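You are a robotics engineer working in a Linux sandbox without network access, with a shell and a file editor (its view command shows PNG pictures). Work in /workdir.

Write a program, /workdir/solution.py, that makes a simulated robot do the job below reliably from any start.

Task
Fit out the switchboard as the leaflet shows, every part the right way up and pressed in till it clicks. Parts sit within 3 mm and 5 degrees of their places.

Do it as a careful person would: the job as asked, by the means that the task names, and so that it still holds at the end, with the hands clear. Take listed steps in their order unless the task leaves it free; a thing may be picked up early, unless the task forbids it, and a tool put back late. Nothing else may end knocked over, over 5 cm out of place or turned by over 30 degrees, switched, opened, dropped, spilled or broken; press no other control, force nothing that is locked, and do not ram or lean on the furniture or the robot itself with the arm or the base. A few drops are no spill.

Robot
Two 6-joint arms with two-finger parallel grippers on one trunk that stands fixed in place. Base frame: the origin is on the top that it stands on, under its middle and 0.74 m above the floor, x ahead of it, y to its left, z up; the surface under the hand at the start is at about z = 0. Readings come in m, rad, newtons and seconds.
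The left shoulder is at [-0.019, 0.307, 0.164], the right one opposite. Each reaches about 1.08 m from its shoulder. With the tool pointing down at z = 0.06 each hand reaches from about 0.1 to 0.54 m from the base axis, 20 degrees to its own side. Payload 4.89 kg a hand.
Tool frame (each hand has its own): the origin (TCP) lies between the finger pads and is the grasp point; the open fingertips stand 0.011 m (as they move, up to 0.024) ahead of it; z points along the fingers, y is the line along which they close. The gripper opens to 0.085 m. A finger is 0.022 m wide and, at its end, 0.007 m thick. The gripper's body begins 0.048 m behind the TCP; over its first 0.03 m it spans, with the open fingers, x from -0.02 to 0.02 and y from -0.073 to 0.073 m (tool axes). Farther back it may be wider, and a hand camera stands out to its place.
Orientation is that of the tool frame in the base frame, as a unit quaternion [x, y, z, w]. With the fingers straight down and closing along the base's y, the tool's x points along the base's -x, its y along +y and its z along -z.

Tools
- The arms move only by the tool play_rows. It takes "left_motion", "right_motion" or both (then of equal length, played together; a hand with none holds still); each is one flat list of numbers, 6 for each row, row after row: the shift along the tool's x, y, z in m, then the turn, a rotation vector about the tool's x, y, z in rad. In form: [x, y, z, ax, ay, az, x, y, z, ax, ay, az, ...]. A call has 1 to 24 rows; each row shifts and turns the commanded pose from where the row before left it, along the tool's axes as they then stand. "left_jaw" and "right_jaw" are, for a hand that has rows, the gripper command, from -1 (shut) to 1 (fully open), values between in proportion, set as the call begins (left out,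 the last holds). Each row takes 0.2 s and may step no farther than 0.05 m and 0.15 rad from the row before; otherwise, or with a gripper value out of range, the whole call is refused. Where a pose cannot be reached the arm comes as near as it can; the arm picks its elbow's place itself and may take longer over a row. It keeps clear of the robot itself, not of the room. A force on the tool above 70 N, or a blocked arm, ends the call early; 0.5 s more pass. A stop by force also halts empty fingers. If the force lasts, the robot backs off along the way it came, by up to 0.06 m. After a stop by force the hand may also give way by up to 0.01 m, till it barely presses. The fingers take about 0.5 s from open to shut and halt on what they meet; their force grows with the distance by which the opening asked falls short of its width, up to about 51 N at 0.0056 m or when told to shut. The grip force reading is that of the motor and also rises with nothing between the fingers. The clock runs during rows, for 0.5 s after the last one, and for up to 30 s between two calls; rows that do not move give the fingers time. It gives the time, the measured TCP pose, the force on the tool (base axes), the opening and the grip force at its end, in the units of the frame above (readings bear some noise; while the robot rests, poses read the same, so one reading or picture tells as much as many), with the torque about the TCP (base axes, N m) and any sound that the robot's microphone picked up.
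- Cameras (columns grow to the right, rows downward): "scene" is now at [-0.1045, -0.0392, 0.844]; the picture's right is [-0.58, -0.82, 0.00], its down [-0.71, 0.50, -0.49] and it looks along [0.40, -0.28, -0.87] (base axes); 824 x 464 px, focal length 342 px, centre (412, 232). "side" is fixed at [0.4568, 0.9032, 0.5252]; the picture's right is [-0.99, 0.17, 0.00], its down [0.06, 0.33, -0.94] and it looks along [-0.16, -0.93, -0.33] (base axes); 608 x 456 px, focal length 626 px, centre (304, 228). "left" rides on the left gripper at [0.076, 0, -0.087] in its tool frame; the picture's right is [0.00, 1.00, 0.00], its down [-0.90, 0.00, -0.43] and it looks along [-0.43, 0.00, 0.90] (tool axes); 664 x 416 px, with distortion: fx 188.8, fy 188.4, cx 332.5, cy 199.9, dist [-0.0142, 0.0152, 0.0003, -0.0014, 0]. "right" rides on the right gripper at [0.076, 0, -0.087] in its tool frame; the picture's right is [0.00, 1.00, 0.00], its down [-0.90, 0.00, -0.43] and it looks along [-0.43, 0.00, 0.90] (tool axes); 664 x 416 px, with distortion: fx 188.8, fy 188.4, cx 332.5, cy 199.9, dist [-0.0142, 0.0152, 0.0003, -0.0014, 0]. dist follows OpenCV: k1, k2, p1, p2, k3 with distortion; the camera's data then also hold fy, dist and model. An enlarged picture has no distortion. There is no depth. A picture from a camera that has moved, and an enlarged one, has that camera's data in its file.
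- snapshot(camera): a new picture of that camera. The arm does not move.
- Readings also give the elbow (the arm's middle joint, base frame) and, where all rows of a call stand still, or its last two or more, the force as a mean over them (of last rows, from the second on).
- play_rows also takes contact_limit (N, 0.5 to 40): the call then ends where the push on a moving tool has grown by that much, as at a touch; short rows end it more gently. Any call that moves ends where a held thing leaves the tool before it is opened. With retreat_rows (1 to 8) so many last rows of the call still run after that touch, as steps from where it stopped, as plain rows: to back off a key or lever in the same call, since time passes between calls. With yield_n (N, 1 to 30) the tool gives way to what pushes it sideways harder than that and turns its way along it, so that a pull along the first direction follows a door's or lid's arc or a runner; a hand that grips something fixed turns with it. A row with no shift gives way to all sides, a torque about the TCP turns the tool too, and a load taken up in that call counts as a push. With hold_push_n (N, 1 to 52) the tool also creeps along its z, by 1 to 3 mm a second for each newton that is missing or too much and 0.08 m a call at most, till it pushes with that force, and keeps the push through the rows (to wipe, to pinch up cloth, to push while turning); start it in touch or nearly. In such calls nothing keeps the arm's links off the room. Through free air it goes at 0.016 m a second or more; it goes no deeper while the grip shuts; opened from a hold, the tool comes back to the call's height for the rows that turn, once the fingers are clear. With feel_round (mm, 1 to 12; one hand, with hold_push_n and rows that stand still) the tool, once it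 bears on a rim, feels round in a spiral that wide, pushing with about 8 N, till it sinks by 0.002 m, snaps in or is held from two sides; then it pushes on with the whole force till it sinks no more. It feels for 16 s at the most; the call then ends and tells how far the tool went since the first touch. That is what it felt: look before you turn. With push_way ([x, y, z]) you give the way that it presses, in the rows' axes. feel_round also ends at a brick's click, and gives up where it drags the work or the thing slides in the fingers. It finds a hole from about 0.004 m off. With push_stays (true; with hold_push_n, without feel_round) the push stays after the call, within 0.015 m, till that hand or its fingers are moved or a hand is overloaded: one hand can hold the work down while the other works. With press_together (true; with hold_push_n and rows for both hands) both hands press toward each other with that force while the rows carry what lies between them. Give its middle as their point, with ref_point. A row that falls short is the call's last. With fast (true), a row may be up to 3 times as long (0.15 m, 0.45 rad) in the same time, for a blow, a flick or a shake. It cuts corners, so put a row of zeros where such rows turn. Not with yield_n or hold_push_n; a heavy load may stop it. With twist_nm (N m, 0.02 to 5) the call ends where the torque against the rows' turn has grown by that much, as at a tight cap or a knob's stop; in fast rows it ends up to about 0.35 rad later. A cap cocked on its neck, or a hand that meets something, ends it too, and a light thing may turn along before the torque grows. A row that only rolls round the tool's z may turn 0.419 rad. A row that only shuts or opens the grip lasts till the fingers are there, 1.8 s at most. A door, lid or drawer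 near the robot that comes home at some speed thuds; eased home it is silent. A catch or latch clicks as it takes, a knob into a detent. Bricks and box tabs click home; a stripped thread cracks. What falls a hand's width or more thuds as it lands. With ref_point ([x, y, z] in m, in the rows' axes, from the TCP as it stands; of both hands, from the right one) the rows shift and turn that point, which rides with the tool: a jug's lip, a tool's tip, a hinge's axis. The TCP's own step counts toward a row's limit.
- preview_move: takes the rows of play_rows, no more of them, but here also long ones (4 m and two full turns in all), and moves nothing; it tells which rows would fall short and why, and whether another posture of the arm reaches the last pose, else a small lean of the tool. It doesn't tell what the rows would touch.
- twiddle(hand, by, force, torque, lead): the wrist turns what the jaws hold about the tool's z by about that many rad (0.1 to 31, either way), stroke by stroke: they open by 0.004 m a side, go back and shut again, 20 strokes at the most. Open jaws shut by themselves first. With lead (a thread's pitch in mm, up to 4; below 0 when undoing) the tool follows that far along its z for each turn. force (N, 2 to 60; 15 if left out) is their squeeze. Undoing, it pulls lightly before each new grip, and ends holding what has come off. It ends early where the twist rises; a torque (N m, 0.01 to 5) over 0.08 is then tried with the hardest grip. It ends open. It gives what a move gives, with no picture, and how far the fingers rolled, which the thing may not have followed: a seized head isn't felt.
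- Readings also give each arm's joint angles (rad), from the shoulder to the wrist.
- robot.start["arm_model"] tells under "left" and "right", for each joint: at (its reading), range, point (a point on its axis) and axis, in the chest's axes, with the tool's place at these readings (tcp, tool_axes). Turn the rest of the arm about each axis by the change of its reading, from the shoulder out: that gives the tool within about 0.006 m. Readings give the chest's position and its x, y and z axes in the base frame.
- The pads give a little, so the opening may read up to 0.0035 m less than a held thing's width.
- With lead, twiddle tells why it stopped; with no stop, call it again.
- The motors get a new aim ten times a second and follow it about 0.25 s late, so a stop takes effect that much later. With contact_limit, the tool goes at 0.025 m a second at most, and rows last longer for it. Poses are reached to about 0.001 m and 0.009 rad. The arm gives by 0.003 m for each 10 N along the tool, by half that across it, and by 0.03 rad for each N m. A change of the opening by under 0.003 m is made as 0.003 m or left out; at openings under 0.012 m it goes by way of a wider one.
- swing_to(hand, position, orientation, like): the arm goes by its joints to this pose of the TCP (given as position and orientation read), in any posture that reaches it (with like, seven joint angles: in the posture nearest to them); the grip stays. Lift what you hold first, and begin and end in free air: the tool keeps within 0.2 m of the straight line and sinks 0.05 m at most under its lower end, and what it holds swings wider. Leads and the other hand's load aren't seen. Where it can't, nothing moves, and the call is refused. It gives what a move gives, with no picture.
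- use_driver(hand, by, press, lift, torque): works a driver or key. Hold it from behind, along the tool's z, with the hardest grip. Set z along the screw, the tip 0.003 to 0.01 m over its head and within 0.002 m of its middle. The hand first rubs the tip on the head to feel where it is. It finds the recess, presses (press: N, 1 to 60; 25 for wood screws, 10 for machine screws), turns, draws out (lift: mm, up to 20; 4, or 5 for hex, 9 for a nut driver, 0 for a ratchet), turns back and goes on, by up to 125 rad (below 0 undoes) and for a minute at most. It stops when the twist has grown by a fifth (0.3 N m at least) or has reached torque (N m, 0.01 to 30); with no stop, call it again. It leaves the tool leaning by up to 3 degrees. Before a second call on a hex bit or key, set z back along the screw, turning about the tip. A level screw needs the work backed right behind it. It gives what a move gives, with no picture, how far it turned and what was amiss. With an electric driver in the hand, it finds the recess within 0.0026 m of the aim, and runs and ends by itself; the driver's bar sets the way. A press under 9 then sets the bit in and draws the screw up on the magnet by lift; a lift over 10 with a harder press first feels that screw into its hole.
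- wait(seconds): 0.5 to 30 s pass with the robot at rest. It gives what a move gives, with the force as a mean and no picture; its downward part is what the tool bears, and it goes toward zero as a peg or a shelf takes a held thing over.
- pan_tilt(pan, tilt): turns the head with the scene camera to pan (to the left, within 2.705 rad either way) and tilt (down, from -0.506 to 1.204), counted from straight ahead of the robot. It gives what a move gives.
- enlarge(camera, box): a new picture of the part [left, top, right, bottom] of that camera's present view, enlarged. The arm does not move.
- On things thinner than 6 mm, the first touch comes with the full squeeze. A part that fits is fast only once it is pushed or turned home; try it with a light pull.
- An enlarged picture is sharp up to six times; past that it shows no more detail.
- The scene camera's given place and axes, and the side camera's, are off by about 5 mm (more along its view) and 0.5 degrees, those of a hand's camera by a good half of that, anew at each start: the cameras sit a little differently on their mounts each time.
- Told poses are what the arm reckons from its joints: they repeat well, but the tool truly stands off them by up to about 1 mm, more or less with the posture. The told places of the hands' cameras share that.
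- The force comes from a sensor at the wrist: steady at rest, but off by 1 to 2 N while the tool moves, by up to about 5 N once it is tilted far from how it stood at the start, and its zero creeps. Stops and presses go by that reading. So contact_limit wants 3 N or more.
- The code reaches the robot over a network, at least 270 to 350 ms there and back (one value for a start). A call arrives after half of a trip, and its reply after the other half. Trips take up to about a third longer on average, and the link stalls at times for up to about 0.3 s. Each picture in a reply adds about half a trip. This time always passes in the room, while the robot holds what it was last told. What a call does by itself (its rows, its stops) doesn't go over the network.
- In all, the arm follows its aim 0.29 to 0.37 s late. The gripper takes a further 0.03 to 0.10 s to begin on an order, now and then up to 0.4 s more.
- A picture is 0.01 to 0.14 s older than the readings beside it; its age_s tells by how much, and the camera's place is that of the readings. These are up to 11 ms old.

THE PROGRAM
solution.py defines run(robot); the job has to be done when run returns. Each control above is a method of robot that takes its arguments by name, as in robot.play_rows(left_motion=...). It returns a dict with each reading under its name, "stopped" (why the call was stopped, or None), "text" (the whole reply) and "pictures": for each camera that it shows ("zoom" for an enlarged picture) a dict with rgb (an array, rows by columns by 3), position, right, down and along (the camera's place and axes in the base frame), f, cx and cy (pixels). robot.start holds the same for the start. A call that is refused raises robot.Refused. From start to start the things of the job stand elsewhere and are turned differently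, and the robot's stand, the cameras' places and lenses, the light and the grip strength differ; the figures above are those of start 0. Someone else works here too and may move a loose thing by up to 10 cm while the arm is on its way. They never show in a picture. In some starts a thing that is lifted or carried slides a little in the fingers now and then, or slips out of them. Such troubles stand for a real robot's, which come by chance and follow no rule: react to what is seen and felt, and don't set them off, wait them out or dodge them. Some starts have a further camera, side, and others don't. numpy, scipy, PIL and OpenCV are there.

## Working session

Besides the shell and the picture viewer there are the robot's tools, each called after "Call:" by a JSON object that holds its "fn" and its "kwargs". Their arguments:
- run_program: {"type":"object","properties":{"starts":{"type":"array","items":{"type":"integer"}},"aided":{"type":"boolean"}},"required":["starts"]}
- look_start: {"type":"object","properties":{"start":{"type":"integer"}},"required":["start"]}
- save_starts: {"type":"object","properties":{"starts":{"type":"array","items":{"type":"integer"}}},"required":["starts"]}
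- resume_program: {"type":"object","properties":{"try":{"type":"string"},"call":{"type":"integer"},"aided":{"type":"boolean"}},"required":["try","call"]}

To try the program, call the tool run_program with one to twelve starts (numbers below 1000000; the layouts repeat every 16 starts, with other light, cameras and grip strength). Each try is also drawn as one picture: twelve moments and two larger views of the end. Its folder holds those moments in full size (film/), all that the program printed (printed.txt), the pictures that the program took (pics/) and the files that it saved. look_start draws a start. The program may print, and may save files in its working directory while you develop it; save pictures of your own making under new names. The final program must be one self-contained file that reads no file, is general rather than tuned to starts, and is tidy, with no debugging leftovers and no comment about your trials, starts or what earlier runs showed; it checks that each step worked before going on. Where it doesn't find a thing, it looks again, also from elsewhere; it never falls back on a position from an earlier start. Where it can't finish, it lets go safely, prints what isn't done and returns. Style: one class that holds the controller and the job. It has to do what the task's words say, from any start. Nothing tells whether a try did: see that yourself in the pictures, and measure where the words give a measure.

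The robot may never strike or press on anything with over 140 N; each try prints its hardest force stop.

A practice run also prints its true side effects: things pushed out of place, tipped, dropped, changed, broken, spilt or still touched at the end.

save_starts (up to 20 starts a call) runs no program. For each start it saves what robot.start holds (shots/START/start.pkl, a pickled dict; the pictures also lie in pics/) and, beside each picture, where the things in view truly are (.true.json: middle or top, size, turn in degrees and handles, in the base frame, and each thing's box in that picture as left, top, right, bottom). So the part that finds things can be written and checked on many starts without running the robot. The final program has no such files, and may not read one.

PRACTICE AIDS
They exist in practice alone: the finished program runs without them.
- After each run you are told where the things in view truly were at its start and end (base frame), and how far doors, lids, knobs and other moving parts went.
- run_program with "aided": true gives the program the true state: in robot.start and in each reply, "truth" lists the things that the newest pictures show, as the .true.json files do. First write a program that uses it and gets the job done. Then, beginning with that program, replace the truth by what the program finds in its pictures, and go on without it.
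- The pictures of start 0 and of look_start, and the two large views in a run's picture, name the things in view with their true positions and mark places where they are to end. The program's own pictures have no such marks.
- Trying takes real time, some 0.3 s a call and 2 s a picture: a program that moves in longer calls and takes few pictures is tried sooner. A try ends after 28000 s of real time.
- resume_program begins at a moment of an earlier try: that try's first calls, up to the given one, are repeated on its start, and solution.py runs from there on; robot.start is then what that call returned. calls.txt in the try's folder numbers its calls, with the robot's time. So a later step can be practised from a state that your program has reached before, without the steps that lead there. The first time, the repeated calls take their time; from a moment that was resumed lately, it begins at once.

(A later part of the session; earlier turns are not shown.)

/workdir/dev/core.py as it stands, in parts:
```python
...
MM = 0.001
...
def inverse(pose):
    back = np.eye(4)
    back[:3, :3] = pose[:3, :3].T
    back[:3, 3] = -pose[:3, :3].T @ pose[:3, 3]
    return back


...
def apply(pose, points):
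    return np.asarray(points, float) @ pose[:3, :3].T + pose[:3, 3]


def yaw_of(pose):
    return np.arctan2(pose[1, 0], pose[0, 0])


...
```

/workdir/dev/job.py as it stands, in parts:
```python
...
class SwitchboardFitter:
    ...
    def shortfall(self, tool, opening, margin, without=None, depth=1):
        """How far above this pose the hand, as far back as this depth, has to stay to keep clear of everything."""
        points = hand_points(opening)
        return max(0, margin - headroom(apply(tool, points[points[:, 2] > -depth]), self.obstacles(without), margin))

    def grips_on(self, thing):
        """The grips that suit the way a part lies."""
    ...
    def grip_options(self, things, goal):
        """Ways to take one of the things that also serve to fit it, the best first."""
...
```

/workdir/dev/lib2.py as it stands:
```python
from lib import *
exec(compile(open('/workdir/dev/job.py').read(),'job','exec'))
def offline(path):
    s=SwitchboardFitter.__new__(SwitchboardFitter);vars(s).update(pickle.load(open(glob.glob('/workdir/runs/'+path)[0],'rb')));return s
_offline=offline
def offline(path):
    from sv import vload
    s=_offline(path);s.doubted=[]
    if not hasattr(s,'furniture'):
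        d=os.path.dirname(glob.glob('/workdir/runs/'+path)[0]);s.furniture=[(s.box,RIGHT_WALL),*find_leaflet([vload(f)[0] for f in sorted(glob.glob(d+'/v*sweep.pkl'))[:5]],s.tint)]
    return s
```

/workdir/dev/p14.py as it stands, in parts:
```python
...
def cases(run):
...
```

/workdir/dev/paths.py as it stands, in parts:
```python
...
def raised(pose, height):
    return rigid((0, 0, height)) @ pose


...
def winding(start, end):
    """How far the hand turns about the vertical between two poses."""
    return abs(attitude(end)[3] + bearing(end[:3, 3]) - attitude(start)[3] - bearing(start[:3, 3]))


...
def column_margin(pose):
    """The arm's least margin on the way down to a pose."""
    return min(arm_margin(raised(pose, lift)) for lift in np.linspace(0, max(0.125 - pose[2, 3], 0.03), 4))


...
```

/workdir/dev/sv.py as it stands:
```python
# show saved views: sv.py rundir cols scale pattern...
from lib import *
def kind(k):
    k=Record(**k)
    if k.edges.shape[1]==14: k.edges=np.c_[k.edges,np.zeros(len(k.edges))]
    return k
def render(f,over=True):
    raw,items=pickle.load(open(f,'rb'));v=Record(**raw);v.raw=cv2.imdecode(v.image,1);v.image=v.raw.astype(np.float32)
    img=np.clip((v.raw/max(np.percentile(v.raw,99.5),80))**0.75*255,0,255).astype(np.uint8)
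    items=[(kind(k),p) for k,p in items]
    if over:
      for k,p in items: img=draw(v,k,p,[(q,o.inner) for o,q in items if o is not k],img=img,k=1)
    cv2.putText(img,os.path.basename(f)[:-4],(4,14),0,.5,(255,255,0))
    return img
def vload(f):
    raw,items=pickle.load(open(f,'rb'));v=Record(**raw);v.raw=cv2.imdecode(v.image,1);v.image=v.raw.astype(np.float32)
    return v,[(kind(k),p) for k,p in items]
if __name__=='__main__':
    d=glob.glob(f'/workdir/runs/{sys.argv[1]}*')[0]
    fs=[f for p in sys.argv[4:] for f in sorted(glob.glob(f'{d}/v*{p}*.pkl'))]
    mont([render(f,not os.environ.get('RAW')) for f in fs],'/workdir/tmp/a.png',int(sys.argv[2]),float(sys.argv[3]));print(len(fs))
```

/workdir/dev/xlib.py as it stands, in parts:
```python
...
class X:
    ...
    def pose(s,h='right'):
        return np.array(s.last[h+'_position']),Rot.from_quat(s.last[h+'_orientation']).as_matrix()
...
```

```bash
cd /workdir/dev; cat paths.py
```

```text
# ------------------------------------------------------- the arm and its hand

ARM_BASE = np.array([0.06, -0.42])
POST_FOOT = np.array([0, 0, 0.036])
CAMERA_TILT = np.radians(25.5)
TOLD_MOUNT = np.array([[0, -np.cos(CAMERA_TILT), -np.sin(CAMERA_TILT), 0.0765], [1, 0, 0, 0],
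                       [0, -np.sin(CAMERA_TILT), np.cos(CAMERA_TILT), -0.0874], [0, 0, 0, 1]])
FULL_OPENING = 0.085
FINGER_WIDTH = 0.022
CLEAR_RADIUS = 0.27
CAMERA_BOX = (0.04, -0.03, -0.125, 0.1, 0.03, -0.075)
WRIST_BOX = (-0.042, -0.042, -0.29, 0.042, 0.042, -0.14)
# Balls on the hand (middle, radius) that the robot keeps off its upper arm, its base and the foot of its head's post.
HAND_BALLS = np.array([(0, 0, -0.097, 0.157), (0.071, 0, -0.108, 0.116), (0, 0.027, 0, 0.108), (0, -0.027, 0, 0.108)])


def pointing_down(position, heading, lean=0.0):
    """A tool pose with its camera toward the heading; a positive lean raises the camera."""
    return flat(*position, heading) @ rigid(turn=(np.pi, 0, 0)) @ rigid(turn=(0, lean, 0))


def raised(pose, height):
    return rigid((0, 0, height)) @ pose


def outward(pose, distance):
    """The pose shifted away from the arm's base."""
    return rigid(distance * unit(np.r_[pose[:2, 3] - ARM_BASE, 0])) @ pose


def tip_reach(opening):
    """How far ahead of the TCP the fingertips stand at this opening."""
    return 0.011 + 0.057 * (np.sqrt(1 - (opening / 0.114 - 0.103) ** 2) - 0.767)


def finger_boxes(opening):
    """The fingers and the gripper's body in the tool frame."""
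    gap, tip = opening / 2, tip_reach(opening)
    boxes = [(-0.04, -0.045, -0.14, 0.04, 0.045, -0.06), (-0.02, -0.072, -0.1, 0.02, 0.072, -0.05)]
    for side in (1, -1):
        for half, thick, front, back in ((0.011, 0.0075, 0, 0.018), (0.012, 0.015, 0.018, 0.041),
                                         (0.016, 0.031, 0.041, 0.075)):
            near, far = sorted((side * gap, side * (gap + thick)))
            boxes.append((-half, near, tip - back, half, far, tip - front))
    return np.array(boxes)


def straight(start, end, stride=0.045, swing=0.14):
    """Poses along a straight move, without its start."""
    shift, turn = end[:3, 3] - start[:3, 3], twist(inverse(start) @ end)[3:]
    count = int(np.ceil(max(np.linalg.norm(shift) / stride, np.linalg.norm(turn) / swing, 1)))
    return [rigid(shift * share) @ start @ rigid(turn=turn * share) for share in np.arange(1, count + 1) / count]


def bearing(points):
    return np.arctan2(points[..., 1] - ARM_BASE[1], points[..., 0] - ARM_BASE[0])


def shoulder_angle(wrist):
    return bearing(wrist) - np.arcsin(min(1, 0.134 / np.linalg.norm(wrist[:2] - ARM_BASE)))


def attitude(pose):
    """A tool's lean, and its heading from its bearing, counted so that the last joint never wraps."""
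    axis = np.cross(-EZ, pose[:3, 2])
    lean = unit(axis) * np.arctan2(np.linalg.norm(axis), -pose[2, 2])
    wrist = pose[:3, 3] - 0.242 * pose[:3, 2]
    shoulder = shoulder_angle(wrist)
    heading = shoulder + (yaw_of(rigid(turn=-lean) @ pose) - shoulder) % (2 * np.pi)
    return np.r_[lean, heading - bearing(pose[:3, 3])]


def winding(start, end):
    """How far the hand turns about the vertical between two poses."""
    return abs(attitude(end)[3] + bearing(end[:3, 3]) - attitude(start)[3] - bearing(start[:3, 3]))


def detour(start, end, margin):
    """Poses from one pose to another that keep the arm a margin from folding up, without the start."""
    shares = np.linspace(0, 1, 200)[:, None]
    points = (1 - shares) * start[:3, 3] + shares * end[:3, 3]
    ring = ARM_BASE[0] + np.sqrt(np.maximum(CLEAR_RADIUS ** 2 - (points[:, 1] - ARM_BASE[1]) ** 2, 0))
    ramp = np.minimum(shares, 1 - shares)[:, 0] * np.linalg.norm(end[:2, 3] - start[:2, 3])
    points[:, 0] += np.clip(ring - points[:, 0], 0, 2 * ramp)
    angles = (1 - shares) * attitude(start) + shares * attitude(end)
    angles[:, 3] += bearing(points)
    steps = np.maximum(np.linalg.norm(np.diff(points, axis=0), axis=1) / 0.044,
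                       np.linalg.norm(np.diff(angles, axis=0), axis=1) / 0.135)
    covered = np.r_[0, np.cumsum(steps + 1e-9)]
    marks = np.linspace(0, covered[-1], int(covered[-1]) + 2)[1:]
    states = np.array([np.interp(marks, covered, column) for column in np.c_[points, angles].T]).T
    poses = [rigid(state[:3], state[3:6]) @ pointing_down((0, 0, 0), state[6]) for state in states]
    for index in range(len(poses) - 1):
        for _ in range(int(2 * margin / 0.005) + 4):
            if arm_margin(poses[index]) > margin:
                break
            poses[index] = outward(poses[index], 0.005)
    return [pose for before, after in zip([start] + poses, poses) for pose in straight(before, after, 0.049, 0.149)]


def route(start, end, height, margin):
    """Poses that rise to a height, cross over and come down on the end pose."""
    up, over = (raised(pose, max(0, height - pose[2, 3])) for pose in (start, end))
    return ((straight(start, up) if up[2, 3] > start[2, 3] else []) + detour(up, over, margin)
            + (straight(over, end) if over[2, 3] > end[2, 3] else []))


def rows_between(poses):
    return [float(number) for before, after in zip(poses, poses[1:]) for number in twist(inverse(before) @ after)]


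def arm_margin(pose):
    """How far the arm is, at this tool pose, from folding up, from the table or from its wrist's end stop."""
    shoulder = np.r_[ARM_BASE, 0.163]
    wrist = pose[:3, 3] - 0.242 * pose[:3, 2]
    out, side = flat(0, 0, 0, shoulder_angle(wrist))[:3, :2].T
    link = unit(np.cross(pose[:3, 2], side))
    forearm_end = wrist - 0.1 * link - shoulder
    span = np.hypot(forearm_end @ out, forearm_end[2])
    slant = np.arctan2(forearm_end @ out, forearm_end[2]) - np.arccos(min(1, (0.027 + span ** 2) / (0.85 * span)))
    upper_arm = np.sin(slant) * out + np.cos(slant) * EZ
    balls, gaps = apply(pose, HAND_BALLS[:, :3]), []
    for root, way, slimmer in ((shoulder + 0.134 * side, upper_arm, 0), (shoulder, -EZ, 0), (POST_FOOT, -EZ, 0.035)):
        nearest = root + np.outer(np.maximum((balls - root) @ way, 0), way)
        gaps.append(np.linalg.norm(balls - nearest, axis=1) - HAND_BALLS[:, 3] + slimmer)
    return min(span - 0.154, np.min(gaps), forearm_end[2] + shoulder[2] - 0.11,
               0.2 * (3.05 - np.arccos(np.clip(-pose[:3, 0] @ link, -1, 1))))


def column_margin(pose):
    """The arm's least margin on the way down to a pose."""
    return min(arm_margin(raised(pose, lift)) for lift in np.linspace(0, max(0.125 - pose[2, 3], 0.03), 4))


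def hand_points(opening):
    """Points all through the fingers, the gripper and its camera, in the tool frame."""
    clouds = []
    for box in np.vstack([finger_boxes(opening), CAMERA_BOX, WRIST_BOX]):
        step = 3 * MM if box[5] > 0 else 12 * MM if box[5] > -0.1 else 30 * MM
        axes = [np.linspace(low, high, int((high - low) / step) + 2) for low, high in box.reshape(2, 3).T]
        clouds.append(np.stack(np.meshgrid(*axes), -1).reshape(-1, 3))
    return np.vstack(clouds)


def headroom(points, solids, margin):
    """How far points can sink before they meet the table or one of these level solids."""
    room = points[:, 2].min()
    for pose, boxes in solids:
        local = apply(inverse(pose), points)
        for box in boxes:
            over = ((local[:, :2] > box[:2] - margin) & (local[:, :2] < box[3:5] + margin)).all(1)
            room = min(room, local[over, 2].min(initial=np.inf) - box[5])
    return room


def bounds(thing):
    """The level block that holds a thing, however it lies."""
    along = thing.pose[:2, np.abs(thing.pose[2, :3]).argmin()]
    level = flat(*thing.pose[:2, 3], 0, np.arctan2(along[1], along[0]))
    corners = surroundings(KINDS[thing.name], inverse(level) @ thing.pose, 0)
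    return level, np.r_[corners.min(0), corners.max(0)][None]


def standing(pose):
    return pose[2, 2] > 0.99


def resting_ways(thing):
    """Poses on the table to put a part down in, the best first: upright, or else on one of its sides."""
    kind = KINDS[thing.name]
    turns = [np.zeros(3)] if kind.family != 'plug' else []
    if not standing(thing.pose):
        axes = (EX, EY) if kind.family == 'plug' else (EY, EX)
        turns += [sign * np.pi / 2 * axis for axis in axes for sign in (1, -1)]
    for turn in turns:
        corners = surroundings(kind, rigid(turn=turn), 0)
        yield rigid(-np.r_[corners.mean(0)[:2], corners[:, 2].min()], turn)


def slant(tool):
    """What speaks against a leaning hand, twice as much where its camera is on the low side."""
    return (np.degrees(np.arccos(np.clip(-tool[2, 2], -1, 1))) / 20) ** 2 * (2 if tool[2, 0] < 0 else 1)


def make_grip(point, heading, lean, width, beyond=0, cost=0):
    """A way to hold a part: the tool's pose in its frame, with the fingertips so far beyond a point (mm)."""
    point = np.array(point) * MM
    pose = pointing_down(point, np.radians(heading), np.radians(lean))
    pose = pose @ rigid((0, 0, beyond * MM - tip_reach(width * MM)))
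    return Record(pose=pose, point=point, across=pose[:3, 1], width=width * MM, opening=(width + 9) * MM, cost=cost)


def altered(grip, **changes):
    return Record(**{**vars(grip), **changes})


def askew(grip, up, skew, roll):
    """A hold at a slant (degrees) to the part's sides, good enough to shift it."""
    turn = np.radians(skew * up + roll * np.cross(up, grip.across))
    return altered(grip, pose=rigid(grip.point, turn) @ rigid(-grip.point) @ grip.pose,
                   opening=grip.opening + 0.4 * MM * (abs(skew) + abs(roll)),
                   cost=grip.cost + abs(skew) / 6 + abs(roll) / 3)


def grip_point(kind):
    """Where a knob or a plug is held (mm): the one by its middle, the other near the top of its case."""
    return 0, 0, 8 if kind.family == 'knob' else 0.85 * kind.marks[0].corners[0, 2] / MM - 4.5


def grips_for(name):
    kind = KINDS[name]
    width, length, _ = kind.size / MM
    leans = (0, 8, 16, 24, 32, 40, 48, 56, -8, -16, -24)
    if kind.family == 'module':
        return [grip for lean in leans for way in (0, 180) for grip in (
            make_grip((max(0, 14 - width / 2), 0, 26), way, lean, length, 8),
            make_grip((0, 0, 26), way + 90, lean, width, 2.5, cost=1.5),
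            make_grip((0, -12, 26), way + 90, lean, width, 2.5, cost=4))]
    if name == 'grid frame':
        return [make_grip((0, 25, 12), way, lean, UNIT + 1.5, 8) for lean in (0, 8, -8) for way in (90, 270)]
    if name == 'cover plate':
        return [make_grip((UNIT, 0, 9), way, lean, 14, 5 - abs(lean) / 8)
                for lean in (0, 8, 16, -8) for way in (0, 180)]
    if kind.family == 'knob':
        return [make_grip(grip_point(kind), way, lean, width, 4) for lean in (0, 8, 16) for way in range(0, 360, 45)]
    return [make_grip(grip_point(kind), way + turn, lean, span, 4)
            for lean in leans for way in (0, 180) for turn, span in ((0, length), (90, width))]


def grips_all_round(name):
    """Ways to hold a small part from any side; a module from below by its body, or else from face to back."""
    kind = KINDS[name]
    width, length, height = kind.size / MM
    for lean in range(-176, 177, 8):
        for way in range(0, 360, 45 if kind.family == 'knob' else 90):
            span = width if way % 180 else length
            if kind.family != 'module':
                yield make_grip(grip_point(kind), way, lean, span, 4)
            elif abs(lean) < 100:
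                yield make_grip((0, 0, 26), way, lean, span, 5)
            else:
                yield make_grip((0, 0, 9), way, lean, span - (1.9 if way % 180 else 7), 4)
        for side in (1, -1) * (kind.family == 'module'):
            grip, turn = make_grip((0, 0, 0), 0, lean, height, 4, 2), rigid(kind.size * EZ / 2, side * np.pi / 2 * EX)
            yield altered(grip, pose=turn @ grip.pose, point=turn[:3, 3], across=EZ)


def box_corners(low, high):
    return np.stack(np.meshgrid(*zip(low, high)), -1).reshape(-1, 3)


def surroundings(kind, pose, margin):
    """The corners of a part's bounds, grown sideways by a margin."""
    half = kind.size[:2] / 2 + margin
    return apply(pose, box_corners((*-half, -PIN_LENGTH * MM * (kind.family == 'plug')), (*half, kind.size[2])))


def solve_mount(views, box):
    """Fit the hand camera's true place on the tool, and the box's pose, to views of the box."""
    kind = KINDS['box']
    spread = np.r_[[3 * MM] * 3, [0.008] * 3, 0.02, 0.02, 0.5 * MM, 0.05, [0.35 * MM] * 3 * len(views)]

    def arrange(state):
        for view, slack in zip(views, state[10:].reshape(-1, 3)):
            view.pose = rigid(slack) @ view.tool @ TOLD_MOUNT @ rigid(state[:3], state[3:6])
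        return box @ flat(*state[6:10])

    def residuals(state):
        pose = arrange(state)
        return np.concatenate([state / spread] + [
            edge_errors(view, seen, pose) * seen.scale * np.sqrt(seen.weight) for view, seen in matches])

    state = np.zeros(len(spread))
    moves = move_grid((SHIFT_X, 9 * MM, 0.75 * MM), (SHIFT_Y, 9 * MM, 0.75 * MM), (SHIFT_Z, 6 * MM, 1.5 * MM),
                      (TURN_Z, 0.024, 0.008))
    poses = [search_pose(view, kind, box, (), moves) for view in views]
    for reach in (1.5, 2.5, 1.2, 0.8):
        matches = [(view, match_edges(view, kind, pose, (), reach * MM)) for view, pose in zip(views, poses)]
        state = least_squares(residuals, state, loss='cauchy', f_scale=0.7, x_scale=spread).x
        poses = [arrange(state)] * len(views)
    support = min(refine_pose([view], kind, poses[0], [1e-5] * 6, reaches=(0.8,)).support for view in views)
    return Record(mount=TOLD_MOUNT @ rigid(state[:3], state[3:6]), box=poses[0], support=support)


def in_hand(view):
    """A view as it stands in the tool's frame."""
    back = inverse(view.tool)
    return Record(**{**vars(view), 'pose': back @ view.pose,
                     'solids': [(back @ pose, boxes) for pose, boxes in view.solids]})


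def fit_held(views, held, widely=False):
    """Fit a part's pose in the tool's frame near its last one or, after a slide, widely."""
    views, grip = [in_hand(view) for view in views], held.grip
    axes, pivot = grip.pose[:3, :3].T, apply(grip.pose, (0, 0, tip_reach(grip.width) - 4 * MM))
    closing = np.abs(axes[1]) > 0.7
    spread = np.r_[np.where(closing, 0.6 * MM, 1.5 * MM), np.where(closing, 0.03, 0.012)]
    near = refine_pose(views, held.kind, held.pose, spread)
    if not widely:
        return near
    step = MM / np.clip(held.kind.size[:2].max() / 2, 0.025, 0.06)
    moves = move_grid(*[(np.r_[axis, 0, 0, 0], extent, MM) for axis, extent in zip(axes, (5 * MM, 0, 6 * MM))],
                      *[(np.r_[np.cross(pivot, axis), axis], extent, step)
                        for axis, extent in zip(axes, (0.08, 0.16, 0.05))])
    fits = [refine_pose(views, held.kind, start, 2 * spread, reaches=(1.6, 1.2, 0.9, 0.6, 0.4, 0.35))
            for view in views for start in search_poses(view, held.kind, held.pose, (), moves, 0.5 * MM, 6)]
    wide = max(fits, key=lambda fit: fit.support)
    return wide if wide.support > near.support + 0.03 else near


def loose_poses(step):
    """How a part may lie over its seat: level at some height or, if it is a plate, with one edge on a rim."""
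    poses = [flat(0, 0, height) for height in np.arange(MM, step.catch + 8 * MM, 3 * MM)]
    if step.kind.family == 'plate':
        poses += [rigid((0, 0, abs(lift) / 2 + MM), lift / span * axis)
                  for lift in np.array([5, -5, 10, -10]) * MM for axis, span in zip((EY, EX), step.kind.size)]
    return poses


def assembly(steps):
    """One edge model of the parts of these steps in their seats, or of the bare box."""
    placed = [(step.kind, step.shift) for step in steps] or [(KINDS['box'], np.zeros(3))]
    return Record(edges=np.vstack([kind.edges + np.r_[shift, np.zeros(12)] for kind, shift in placed]),
                  inner=np.vstack([kind.inner + np.tile(shift, 2) for kind, shift in placed]))
```

```bash
cd /workdir/dev; cat > p15.py <<'EOF'
from p14 import *
for d,f,s,thing,goal in cases('039'):
    out=[]
    for g in s.grips_on(thing)[:8]:
        grasp=thing.pose@g.pose; place=goal@g.pose
        gap=s.shortfall(place,g.width+4*MM,0.7*MM); place=raised(place,gap)
        out.append('[g%.0f p%.0f gap%.0f turn%.0f sf%.0f]'%(column_margin(grasp)*1e3,column_margin(place)*1e3,gap*1e3,np.degrees(winding(grasp,place)),s.shortfall(grasp,g.opening,2*MM,thing)*1e3))
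    print(d,thing.name,np.round(apply(inverse(s.box),thing.pose[:3,3])*1e3),np.round(thing.pose[:3,2],2),round(np.degrees(yaw_of(inverse(s.box)@thing.pose))),len(s.grip_options([thing],goal)),'\n   ',' '.join(out))
EOF
python3 p15.py; cat d3.py; cat stray.py | sed -n 1,147p
```

```text
039_start0 grid frame [-135.   84.   38.] [0.18 0.22 0.96] -5 0 
    [g45 p43 gap25 turn354 sf0] [g188 p31 gap25 turn6 sf0] [g46 p16 gap27 turn355 sf0] [g203 p56 gap27 turn7 sf0] [g45 p67 gap27 turn353 sf0] [g155 p4 gap27 turn5 sf0]
039_start12 grid frame [-143.   74.   40.] [0.13 0.26 0.96] -4 2 
    [g56 p29 gap4 turn355 sf0] [g179 p25 gap4 turn5 sf0] [g56 p-1 gap7 turn356 sf0] [g197 p50 gap7 turn6 sf0] [g55 p64 gap7 turn354 sf0] [g146 p-2 gap7 turn4 sf0]
039_start12 grid frame [-71.  29.  51.] [0.1  0.06 0.99] -2 0 
    [g-7 p43 gap32 turn2 sf6] [g86 p31 gap32 turn2 sf6] [g-3 p16 gap33 turn2 sf4] [g106 p57 gap33 turn2 sf1] [g-10 p67 gap33 turn2 sf1] [g56 p4 gap33 turn2 sf4]
039_start14 grid frame [-134.   85.   39.] [0.18 0.22 0.96] -2 0 
    [g11 p48 gap44 turn357 sf0] [g168 p48 gap44 turn3 sf0] [g8 p18 gap46 turn358 sf0] [g186 p73 gap46 turn4 sf0] [g14 p73 gap46 turn356 sf0] [g132 p18 gap46 turn2 sf0]
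039_start2 grid frame [-89.  86.  48.] [0.23 0.27 0.94] 0 0 
    [g20 p51 gap62 turn358 sf0] [g183 p44 gap62 turn2 sf0] [g16 p25 gap63 turn359 sf0] [g196 p69 gap63 turn3 sf0] [g23 p68 gap63 turn357 sf0] [g155 p17 gap63 turn1 sf0]
039_start4 grid frame [-177.   72.   33.] [0.16 0.19 0.97] 3 2 
    [g-14 p34 gap0 turn362 sf0] [g142 p34 gap0 turn2 sf0] [g-18 p4 gap0 turn3 sf0] [g168 p66 gap0 turn1 sf0] [g-9 p66 gap0 turn361 sf0] [g105 p4 gap0 turn3 sf0]
039_start4 grid frame [-71.  22.  51.] [0.09 0.06 0.99] 1 0 
    [g65 p58 gap30 turn0 sf0] [g65 p58 gap30 turn0 sf0] [g29 p29 gap31 turn1 sf0] [g94 p84 gap31 turn0 sf0] [g63 p84 gap31 turn0 sf0] [g29 p29 gap31 turn1 sf0]
039_start7 grid frame [-166.   72.   36.] [0.08 0.27 0.96] -6 2 
    [g49 p27 gap0 turn353 sf0] [g149 p27 gap0 turn7 sf0] [g49 p-4 gap0 turn354 sf0] [g178 p60 gap0 turn8 sf0] [g49 p60 gap0 turn352 sf0] [g115 p-4 gap0 turn6 sf0]
039_start7 grid frame [-144.   79.   39.] [0.13 0.26 0.96] -2 2 
    [g24 p29 gap3 turn357 sf0] [g156 p29 gap3 turn3 sf0] [g21 p1 gap6 turn358 sf0] [g181 p63 gap6 turn4 sf0] [g26 p64 gap6 turn356 sf0] [g121 p1 gap6 turn2 sf0]
039_start7 cover plate [69. 93. 49.] [ 0.33 -0.2   0.93] -2 0 
    [g151 p24 gap36 turn0 sf0] [g196 p24 gap36 turn0 sf0] [g162 p31 gap37 turn2 sf0] [g190 p21 gap37 turn1 sf0] [g174 p33 gap38 turn3 sf0] [g184 p23 gap38 turn2 sf0] [g140 p21 gap37 turn1 sf0] [g189 p30 gap37 turn2 sf0]
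class PlateDropper(Dev):
    """Dev only: lets go of the plates on their way, to exercise the recovery."""
    todo = 0
    def move(s, target, **options):
        plate = s.held and s.held.kind.family == 'plate' and s.held.chances > 0
        far = np.linalg.norm((target - s.aim)[:2, 3])
        if s.todo and plate and options.get('contact_limit') == 6 and far > 0.04 and s.rng.random() < 0.75:
            s.todo -= 1
            way = straight(s.aim, target, 0.01)
            k = int(s.rng.integers(len(way) // 4, len(way) - 1))
            super().move(way[k], **options)
            s.note('DROP', s.held.name, s.held_pose()[:3, 3] * 1e3)
            s.play([s.aim], s.held.grip.width + 0.012, may_stop=True); s.shift((0, 0, 0.012), may_stop=True); s.play([s.aim], 0, may_stop=True)
            s.held.pose = rigid((0, 0, 0.012)) @ s.held.pose
            raise RuntimeError('dropped on purpose')
        return super().move(target, **options)
def run(robot):
    s = PlateDropper(robot); s.set_up(); s.rng = np.random.default_rng(int(abs(s.mount[0, 3]) * 1e8))
    try:
        for index, step in enumerate(s.steps):
            s.todo = 2 * (step.kind.family == 'plate')
            s.fit(step); s.refasten()
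    except (RuntimeError, LookupError, robot.Refused) as e:
        s.note('GIVING UP', e); print('GIVING UP', e)
    s.withdraw(); s.note('cpu', time.process_time(), 'fitted', len(s.fitted)); print('fitted', len(s.fitted))


# ------------------------------------------------- finding a part that fell

BINS = 8
CELL = 2 * MM
LEAST_SHARE = 0.57
GREATEST_TIP = np.radians(45)


def direction_bins(normals):
    return np.rint(np.arctan2(normals[..., 1], normals[..., 0]) * BINS / np.pi).astype(int) % BINS


def aimed_view(view, point, half, pitch):
    """What a view shows round a point, as a camera aimed at that point would show it at this scale."""
    way, size = point - view.pose[:3, 3], int(half / pitch)
    right = unit(np.cross(view.pose[:3, 1], way))
    pose = view.pose.copy()
    pose[:3, :3] = np.c_[right, np.cross(unit(way), right), unit(way)]
    grid = np.dstack(np.meshgrid(*[np.arange(-size, size + 1) * pitch] * 2))
    return Record(image=sample(view.image, project(view, point + grid @ pose[:3, :2].T)), pose=pose,
                  f=np.linalg.norm(way) / pitch, centre=np.array([size, size]), solids=view.solids)


def strange_edges(view, scene, width):
    """For each direction and pixel, how clearly an edge shows that nothing in the known scene accounts for."""
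    across, down = (cv2.Sobel(view.image, cv2.CV_32F, *order) / 4 for order in ((1, 0), (0, 1)))
    slopes = np.array([np.linalg.norm(np.cos(angle) * across + np.sin(angle) * down, axis=-1)
                       for angle in np.pi * np.arange(BINS) / BINS])
    slopes *= 110 / (cv2.dilate(view.image.mean(-1), np.ones((9, 9))) + 30)
    edges = (np.tanh(np.maximum(slopes - 3, 0) / 10) * (slopes > 0.9 * slopes.max(0))).astype(np.float32)
    for model, pose in scene.models:
        seen = visible_edges(view, model, pose)
        strokes = np.rint(np.stack([seen.pixels - seen.stride, seen.pixels + seen.stride], 1)).astype(np.int32)
        for index in range(BINS):
            cv2.polylines(edges[index], strokes[np.abs(wrap(direction_bins(seen.normal) - index, BINS)) < 2],
                          False, 0, width)
    ground = back_project(view, pixel_grid(view)[::3, ::3], 0)
    masked = hidden(ground.reshape(-1, 3), view.pose[:3, 3], scene.solids + view.solids, 3 * MM)
    return edges * (1 - cv2.resize(masked.reshape(ground.shape[:2]).astype(np.float32), edges.shape[:0:-1]))


def on_switchboard(box, points):
    return (np.abs(apply(inverse(box), points)[..., :2]) < KINDS['box'].size[:2] / 2).all(-1)


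def over_ground(box, places):
    """Points at which small parts would have their middles at these places, on the table or on the switchboard."""
    points = np.concatenate([places, np.full_like(places[..., :1], 0.015)], -1)
    points[..., 2] += BOX_RIM * MM * on_switchboard(box, points)
    return points


def odd_spots(views, scene, size):
    """The points of the work area round which the views show the most strange edges, the oddest first."""
    places = np.dstack(np.meshgrid(*[np.arange(*bounds, 5 * MM) for bounds in WORK_AREA.T]))
    grid = over_ground(scene.box, places.reshape(-1, 2))
    total, count = np.zeros((2, len(grid)))
    for view in views:
        pixels, distance = project(view, grid), np.linalg.norm(grid - view.pose[:3, 3], axis=1)
        shown = ((pixels > 10) & (pixels < np.array(view.image.shape[1::-1]) - 10)).all(1)
        shown &= ~hidden(grid, view.pose[:3, 3], [(scene.box, KINDS['box'].inner), *view.solids])
        scale = view.f / np.median(distance[shown]) if shown.any() else 1
        density = cv2.GaussianBlur(strange_edges(view, scene, int(3 * MM * scale) + 2).max(0), (0, 0), size / 3 * scale)
        total += shown * sample(density, pixels[None])[0]
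        count += shown
    oddness, spots = total / (count + 0.5), []
    while len(spots) < 16:
        spots.append(grid[oddness.argmax()])
        oddness = oddness * (np.linalg.norm((grid - spots[-1])[:, :2], axis=1) > 0.035)
    return spots


def templates(kind, distance, cell):
    """The part's edges as they look from this distance, for attitudes all round, on a grid of cells."""
    count, middle = {'knob': 20, 'plate': 600}.get(kind.family, 240), kind.size * EZ / 2
    heights, spins = 1 - (2 * np.arange(count) + 1) / count, 2.39996 * np.arange(count)
    camera = Record(pose=np.eye(4), f=distance / cell, centre=np.array([50, 50]), solids=[], image=np.empty((100, 100)))
    rolls = np.array([flat(0, 0, 0, roll) for roll in np.radians(np.arange(0, 360, 12))])
    for height, spin in zip(heights, spins):
        pose = rigid((0, 0, distance), (0, np.arccos(height), 0)) @ rigid(-middle, (0, 0, spin))
        seen = visible_edges(camera, kind.all_round, pose)
        pixels, normals = (vectors @ rolls[:, :2, :2].transpose(0, 2, 1)
                           for vectors in (seen.pixels - camera.centre, seen.normal))
        yield Record(poses=rolls @ pose, cells=np.rint(pixels).astype(int), bins=direction_bins(normals),
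                     weights=(np.linalg.norm(seen.stride, axis=1) * np.sqrt(seen.trust)).astype(np.float32))


def scan(view, edges, kind, cell, like):
    """Poses near the middle of an aimed view in which a part would account for its strange edges, the best first."""
    cells = np.array([cv2.dilate(layer, np.ones((7, 7)))[::4, ::4] for layer in edges]) - 0.35
    steps, middle = 11, len(cells[0]) // 2
    windows = np.lib.stride_tricks.sliding_window_view(cells, (2 * steps + 1,) * 2, (1, 2))
    windows = np.ascontiguousarray(windows).reshape(*windows.shape[:3], -1)
    found = []
    for template in templates(kind, view.f * cell / 4, cell):
        rolls = np.arange(len(template.poses))
        if like is not None:
            rolls = rolls[((view.pose @ template.poses) * like)[:, :3, :3].sum((1, 2)) > 1 + 2 * np.cos(GREATEST_TIP)]
        if len(rolls) and len(template.weights):
            columns, rows = np.clip(template.cells[rolls] + middle - steps, 0, len(windows[0]) - 1).transpose(2, 0, 1)
            scores = template.weights @ windows[template.bins[rolls], rows, columns]
            roll, place = np.unravel_index(scores.argmax(), scores.shape)
            shift = (np.array(divmod(place, 2 * steps + 1))[::-1] - steps) * cell
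            found.append((scores.max(), view.pose @ rigid((*shift, 0)) @ template.poses[rolls[roll]]))
    return [pose for _, pose in sorted(found, key=lambda pair: -pair[0])]


def account(views, maps, kind, pose):
    """The share of a part's edges that lie on strange edges of the views, and the length that they account for."""
    hits = length = 0
    for view, edges in zip(views, maps):
        seen = visible_edges(view, kind.all_round, pose)
        weights = np.linalg.norm(seen.stride, axis=1) / seen.scale * np.sqrt(seen.trust)
        columns, rows = np.rint(seen.pixels).astype(int).T
        hits, length = hits + weights @ edges[direction_bins(seen.normal), rows, columns], length + weights.sum()
    return hits / max(length, MM), hits - 0.35 * length


def fit_fallen(views, scene, kind, point, like=None):
    """The pose of a part that lies near a point in views from several sides: any way up, or much like a pose."""
    scale = 3.5 if kind.family == 'plate' else 1
    views = [aimed_view(view, point, 0.06 * scale, CELL * scale / 4) for view in views]
    maps = [strange_edges(view, scene, 5) for view in views]
    loose = [np.array([cv2.dilate(layer, np.ones((7, 7))) for layer in edges]) for edges in maps]
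    starts = []
    for view, edges in zip(views, maps):
        for pose in scan(view, edges, kind, CELL * scale, like)[:20]:
            ray = unit(apply(pose, kind.size * EZ / 2) - view.pose[:3, 3])
            along = [rigid(depth * ray) @ pose for depth in np.arange(-0.03, 0.031, 0.005)]
            rated = [(account(views, loose, kind, pose)[1], pose) for pose in along]
            starts.append(max(rated, key=lambda pair: pair[0]))
    fits = []
    for _, pose in sorted(starts, key=lambda pair: -pair[0])[:16]:
        fit = refine_pose(views, kind.all_round, pose, [5 * MM * scale] * 3 + [0.2] * 3,
                          reaches=scale * np.array([3, 3, 2, 1.5, 1, 0.8]))
        fit.share, fit.length = account(views, maps, kind, fit.pose)
        fits.append(fit)
    best = max(fits, key=lambda fit: fit.length)
    if kind.family == 'knob':
        over = rigid(kind.size * EZ, np.pi * EX)
        best.pose = best.pose @ over if best.pose[2, 2] < -0.7 else best.pose
        if best.pose[2, 2] > 0.7 and np.mean([shows_bore(view, kind, best.pose) for view in views]) >= 0.5:
            best.pose = best.pose @ over
        best.pose = best.pose @ flat(0, 0, 0, np.arctan2(best.pose[2, 1], best.pose[2, 0]))
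    return best
```

```bash
cd /workdir/dev; cat parts.py
```

```text
# --------------------------------------------------------------- the parts
# A part's frame has its origin under its middle, x along the rows and y toward its top.
# A paint is the log of brightness, of red over green and of blue over green, less the table's.

PAINTS = {
    'table': (0, 0, 0), 'white': (0.75, 0.14, 0.04), 'cream': (0.65, 0.16, -0.07),
    'grey': (0.33, 0.12, 0.09), 'slate': (0.07, 0.1, 0.11), 'dark': (-0.45, 0.12, 0.09),
    'black': (-1.0, 0.12, 0.09), 'red': (0.0, 1.0, 0.02),
    'yellow': (0.31, 0.29, -0.8), 'green': (-0.18, -0.9, -0.67), 'blue': (0.07, -0.28, 0.52),
    'orange': (0.12, 0.62, -1.0), 'pink': (0.2, 0.49, 0.12),
}
UNIT = 22.37
ROW_Y = 30
FRAME_TOP = 14
FACE_LOW, FACE_TOP = 22, 30
PIN_LENGTH = 16
KNOB_BORE = 3.3
NO_EDGES = np.zeros((0, 15))


def dot(paint, x, y, z, radius):
    edges = circle(x, y, z, radius)
    return Record(paint=paint, corners=edges[:, :3], edges=edges)


def patch(paint, x, y, z, width, length, edges=None, **style):
    corners = np.array([(x + i * width / 2, y + j * length / 2, z)
                        for i, j in ((1, 1), (-1, 1), (-1, -1), (1, -1))]) * MM
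    return Record(paint=paint, corners=corners,
                  edges=outline(x, y, width, length, z, **style) if edges is None else edges)


def lettering(paint, y, width):
    return patch(paint, 0, y, FACE_TOP, width, 2, NO_EDGES)


def make_kind(family, size, marks, edges=(), inner=(), turns=2, underside=()):
    """A kind of part. Its first mark is its face; turns is how many ways that outline fits."""
    edges, inner = np.vstack([mark.edges for mark in marks] + list(edges)), np.array(inner)
    return Record(family=family, size=np.array(size) * MM, marks=marks, turns=turns, inner=inner, edges=edges,
                  all_round=Record(edges=np.vstack([edges, *underside]), inner=inner))


def make_module(units, paint, marks, edges=(), inner=(), height=FACE_TOP):
    width = units * UNIT - 0.6
    body = width - 1.9
    edges = [*edges, outline(0, 0, width, 45, FACE_LOW, -1, radius=0.6),
             uprights(0, 0, width, 45, FACE_LOW + 1, FACE_TOP - 1, 0.6),
             uprights(0, 0, body, 38, 3.5, FACE_LOW - 1), outline(0, 0, body, 38, 3, -1)]
    inner = [*inner, block(0, 0, width, 45, FACE_LOW, FACE_TOP), block(0, 0, body, 38, 3, FACE_LOW)]
    face = patch(paint, 0, 0, FACE_TOP, width, 45, radius=0.6, contrast=paint == 'dark')
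    return make_kind('module', (width, 45, height), [face, *marks], edges, inner, 2 * units,
                     [outline(0, 0, body - 2.6, 35.4, 0, -1)])


def make_switch(paint, bar):
    paddle = [edge((side * 9.05, -19, 33.8), (side * 9.05, 19, 31.3), EZ, side * EX) for side in (1, -1)]
    paddle.append(edge((-9, -19, 33.8), (9, -19, 33.8), EZ, -EY))
    return make_module(1, paint, [patch(bar, 0, 12.85, 31.7, 10, 3.6, corner=0.3, step=1)], paddle,
                       [block(0, y, 18.1, 9.5, FACE_TOP, 32.5 - y / 15) for y in (-14.25, -4.75, 4.75, 14.25)], 33.8)


def make_regulator(paint, dots, word):
    angles = np.radians(205 - 46 * np.arange(6))
    marks = [dot(dots, 17.25 * np.cos(angle), 17.25 * np.sin(angle), FACE_TOP, 1.2 + 0.25 * index)
             for index, angle in enumerate(angles)]
    return make_module(2, paint, [*marks, lettering('slate', -18.5, word)],
                       [circle(0, 0, 38.6, 2.9)], [block(0, 0, 5, 5, FACE_TOP, 39)], 40)


def make_socket(paint):
    return make_module(2, paint, [dot('dark', 0, 13, FACE_TOP, 3.7)] + [
        mark for side in (1, -1)
        for mark in (dot('dark', side * 8.2, 3, FACE_TOP, 2.35), dot('black', side * 9.5, -7, FACE_TOP, 2.9))])


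def make_knob(paint, radius):
    return make_kind('knob', (2 * radius, 2 * radius, 16), [dot(paint, 0, 0, 14, radius)],
                     [circle(0, 0, 16, radius - 2), flanks(0, 0, 1, 13, radius), circle(0, 0, 0, radius, -1)],
                     [block(0, 0, 1.4 * radius, 1.4 * radius, 0, 14)], 1, [circle(0, 0, 0, KNOB_BORE, -1)])


def make_plug(paint, width, length, high, marks, edges=(), inner=(), height=None):
    top = patch(paint, 0, 0, high, width, length, radius=4.3, corner=4.3, contrast=paint == 'dark')
    return make_kind('plug', (width, length, height or high), [top, *marks],
                     [uprights(0, 0, width, length, 4.3, high - 4.3, 4.3),
                      outline(0, 0, width, length, 0, -1, radius=4.3, corner=4.3), *edges],
                     [block(0, 0, width - 2.6, length - 2.6, 1.3, high - 1.3), *inner], 1,
                     [flanks(x, 0, 2 - PIN_LENGTH, -1, 2) for x in (-9.5, 9.5)])


def make_plate(paint, width, length, high, thick, windows, rail, marks=()):
    face = patch(paint, 0, 0, high, width, length, radius=0.5, corner=7, step=4)
    holes = [patch('table', x, y, high, wide, long, inward=True, step=4) for x, y, wide, long in windows]
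    far, end = windows[0][1] + windows[0][3] / 2, max(x + wide / 2 for x, _, wide, _ in windows)
    bars = [(0, 0, width, rail)]
    for side in (1, -1):
        bars += [(0, side * (far + length / 2) / 2, width, length / 2 - far),
                 (side * (end + width / 2) / 2, 0, width / 2 - end, length)]
    lower = [outline(x, y, wide, long, high - thick, -1, inward=True, step=4) for x, y, wide, long in windows]
    return make_kind('plate', (width, length, high), [face, *holes, *marks], lower,
                     [block(*bar, high - thick, high) for bar in bars], 2 if marks else 1)


def make_box():
    rim = patch('white', 0, 0, BOX_RIM, 244.6, 144.5, radius=0.9, corner=7, step=4, contrast=-1)
    edges = [outline(0, 0, 244.6, 144.5, 8, -1, corner=7, step=4, contrast=-1)]
    walls = [wall for side in (1, -1) for wall in (block(side * 120, 0, 4, 144, 0, BOX_RIM - 0.4),
                                                   block(0, side * 70, 244, 4, 0, BOX_RIM - 0.4))]
    return make_kind('box', (244, 144, BOX_RIM), [rim], edges, walls, 1)


def slots():
    """Each module of the leaflet, in its order, with its middle on the grid frame."""
    for y, row in ((ROW_Y, TOP_ROW), (-ROW_Y, BOTTOM_ROW)):
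        left = -4.5 * UNIT
        for name in row:
            width = UNIT * round(KINDS[name].size[0] / MM / UNIT)
            yield name, left + width / 2, y
            left += width


def make_frame():
    windows = []
    for name, x, y in slots():
        half = KINDS[name].size[0] / MM / 2 - 0.45
        left, right = max(x - half, -99.6), min(x + half, 99.6)
        windows.append(((left + right) / 2, y, right - left, 39))
    arrow = Record(paint='yellow', edges=NO_EDGES,
                   corners=np.array([(-10, 54, FRAME_TOP), (10, 54, FRAME_TOP), (0, 66, FRAME_TOP)]) * MM)
    return make_plate('slate', 240, 140, FRAME_TOP, 4, windows, 21, [arrow])


BOX_RIM = 54.2
TOP_ROW = ('pilot lamp', 'rocker switch', 'rocker switch', 'rocker switch', 'bell push',
           'fan regulator', 'dimmer')
BOTTOM_ROW = ('power switch', 'white socket', 'rocker switch', 'rocker switch', 'charging port',
              'power switch', 'grey socket')
KINDS = {
    'box': make_box(),
    'cover plate': make_plate('cream', 252, 152, 12, 6, [(0, y, 201.8, 46) for y in (ROW_Y, -ROW_Y)], 14),
    'rocker switch': make_switch('white', 'dark'),
    'power switch': make_switch('red', 'white'),
    'pilot lamp': make_module(1, 'white', [patch('green', 0, 7.5, 32.5, 15, 19, radius=1, corner=1),
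                                           lettering('slate', -13, 16)],
                              inner=[block(0, 7.5, 14, 18, FACE_TOP, 32.3)], height=32.5),
    'bell push': make_module(1, 'yellow', [dot('dark', 0, -6, 31.8, 8.45), lettering('slate', 13, 15)], height=33),
    'charging port': make_module(1, 'dark', [patch('white', 0, 5.4, 30.3, 14.4, 7.4, step=1),
                                             patch('blue', 0, 5.4, 30.3, 12.1, 5.1, step=1),
                                             lettering('white', -12, 12)]),
    'fan regulator': make_regulator('white', 'blue', 12),
    'dimmer': make_regulator('grey', 'orange', 18),
    'white socket': make_socket('white'),
    'grey socket': make_socket('grey'),
    'blue knob': make_knob('blue', 13.85),
    'orange knob': make_knob('orange', 11.9),
    'night light': make_plug('pink', 36, 34, 18.8, [patch('white', 0, 0, 26, 27, 27, NO_EDGES)],
                             [dome(27.5, 15), flanks(0, 0, 20, 27, 15), circle(0, 0, 18.8, 15, -1)],
                             [block(0, 0, *sides, 17, 33) for sides in ((21, 21), (27, 10), (10, 27))], 42.5),
    'phone adaptor': make_plug('dark', 35.6, 21.5, 42.3, [patch('white', 0, 0, 42.3, 13.4, 6, step=1),
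                                                          patch('dark', 0, 0, 42.3, 11.4, 4, NO_EDGES)]),
}
KINDS['grid frame'] = make_frame()


def make_step(name, place, hover, catch, proud, within_grasp=0, squareness=(20, 20, 12), spot=None, straddle=0):
    """How a part is fitted (mm).

    place is its seat in the box. Counted up from that seat, it is aimed from hover, may be let go under
    catch, may be pressed from under proud, and can be taken out again from over within_grasp. squareness
    is how square it has to hang (mrad), spot where it is pressed, and straddle how wide the fingers are then.
    """
    spot = (0, 0, KINDS[name].size[2] / MM) if spot is None else spot
    return Record(name=name, kind=KINDS[name], shift=np.array(place) * MM, hover=hover * MM, catch=catch * MM,
                  proud=proud * MM, within_grasp=within_grasp * MM, squareness=np.array(squareness) / 1000,
                  spot=np.array(spot) * MM, straddle=straddle * MM)


def leaflet():
    """The steps of the leaflet in their order."""
    steps = [make_step('grid frame', (0, 0, 44), 25, 12, 3, 0, (8, 5, 2.5))]
    faces = {}
    for name, x, y in slots():
        faces[name] = np.array([x, y, 36 + FACE_TOP])
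        style = dict(spot=(0, 0, FACE_TOP), straddle=16) if name in ('fan regulator', 'dimmer') else {}
        steps.append(make_step(name, (x, y, 36), 37, 16, 17, 6, **style))
    return steps + [
        make_step('cover plate', (0, 0, 52), 17, 13, 6, 6, (12, 8, 2.5), (0, 3.5, 12)),
        make_step('blue knob', faces['fan regulator'] + (0, 0, 1), 22, 5, 6, 0, (20, 20, 999)),
        make_step('orange knob', faces['dimmer'] + (0, 0, 1), 22, 5, 6, 0, (20, 20, 999)),
        make_step('phone adaptor', faces['grey socket'] + (0, -7, 0), 28, 12, 12),
        make_step('night light', faces['white socket'] + (0, -7, 0), 28, 12, 12, spot=(0, 0, 42.5))]
```

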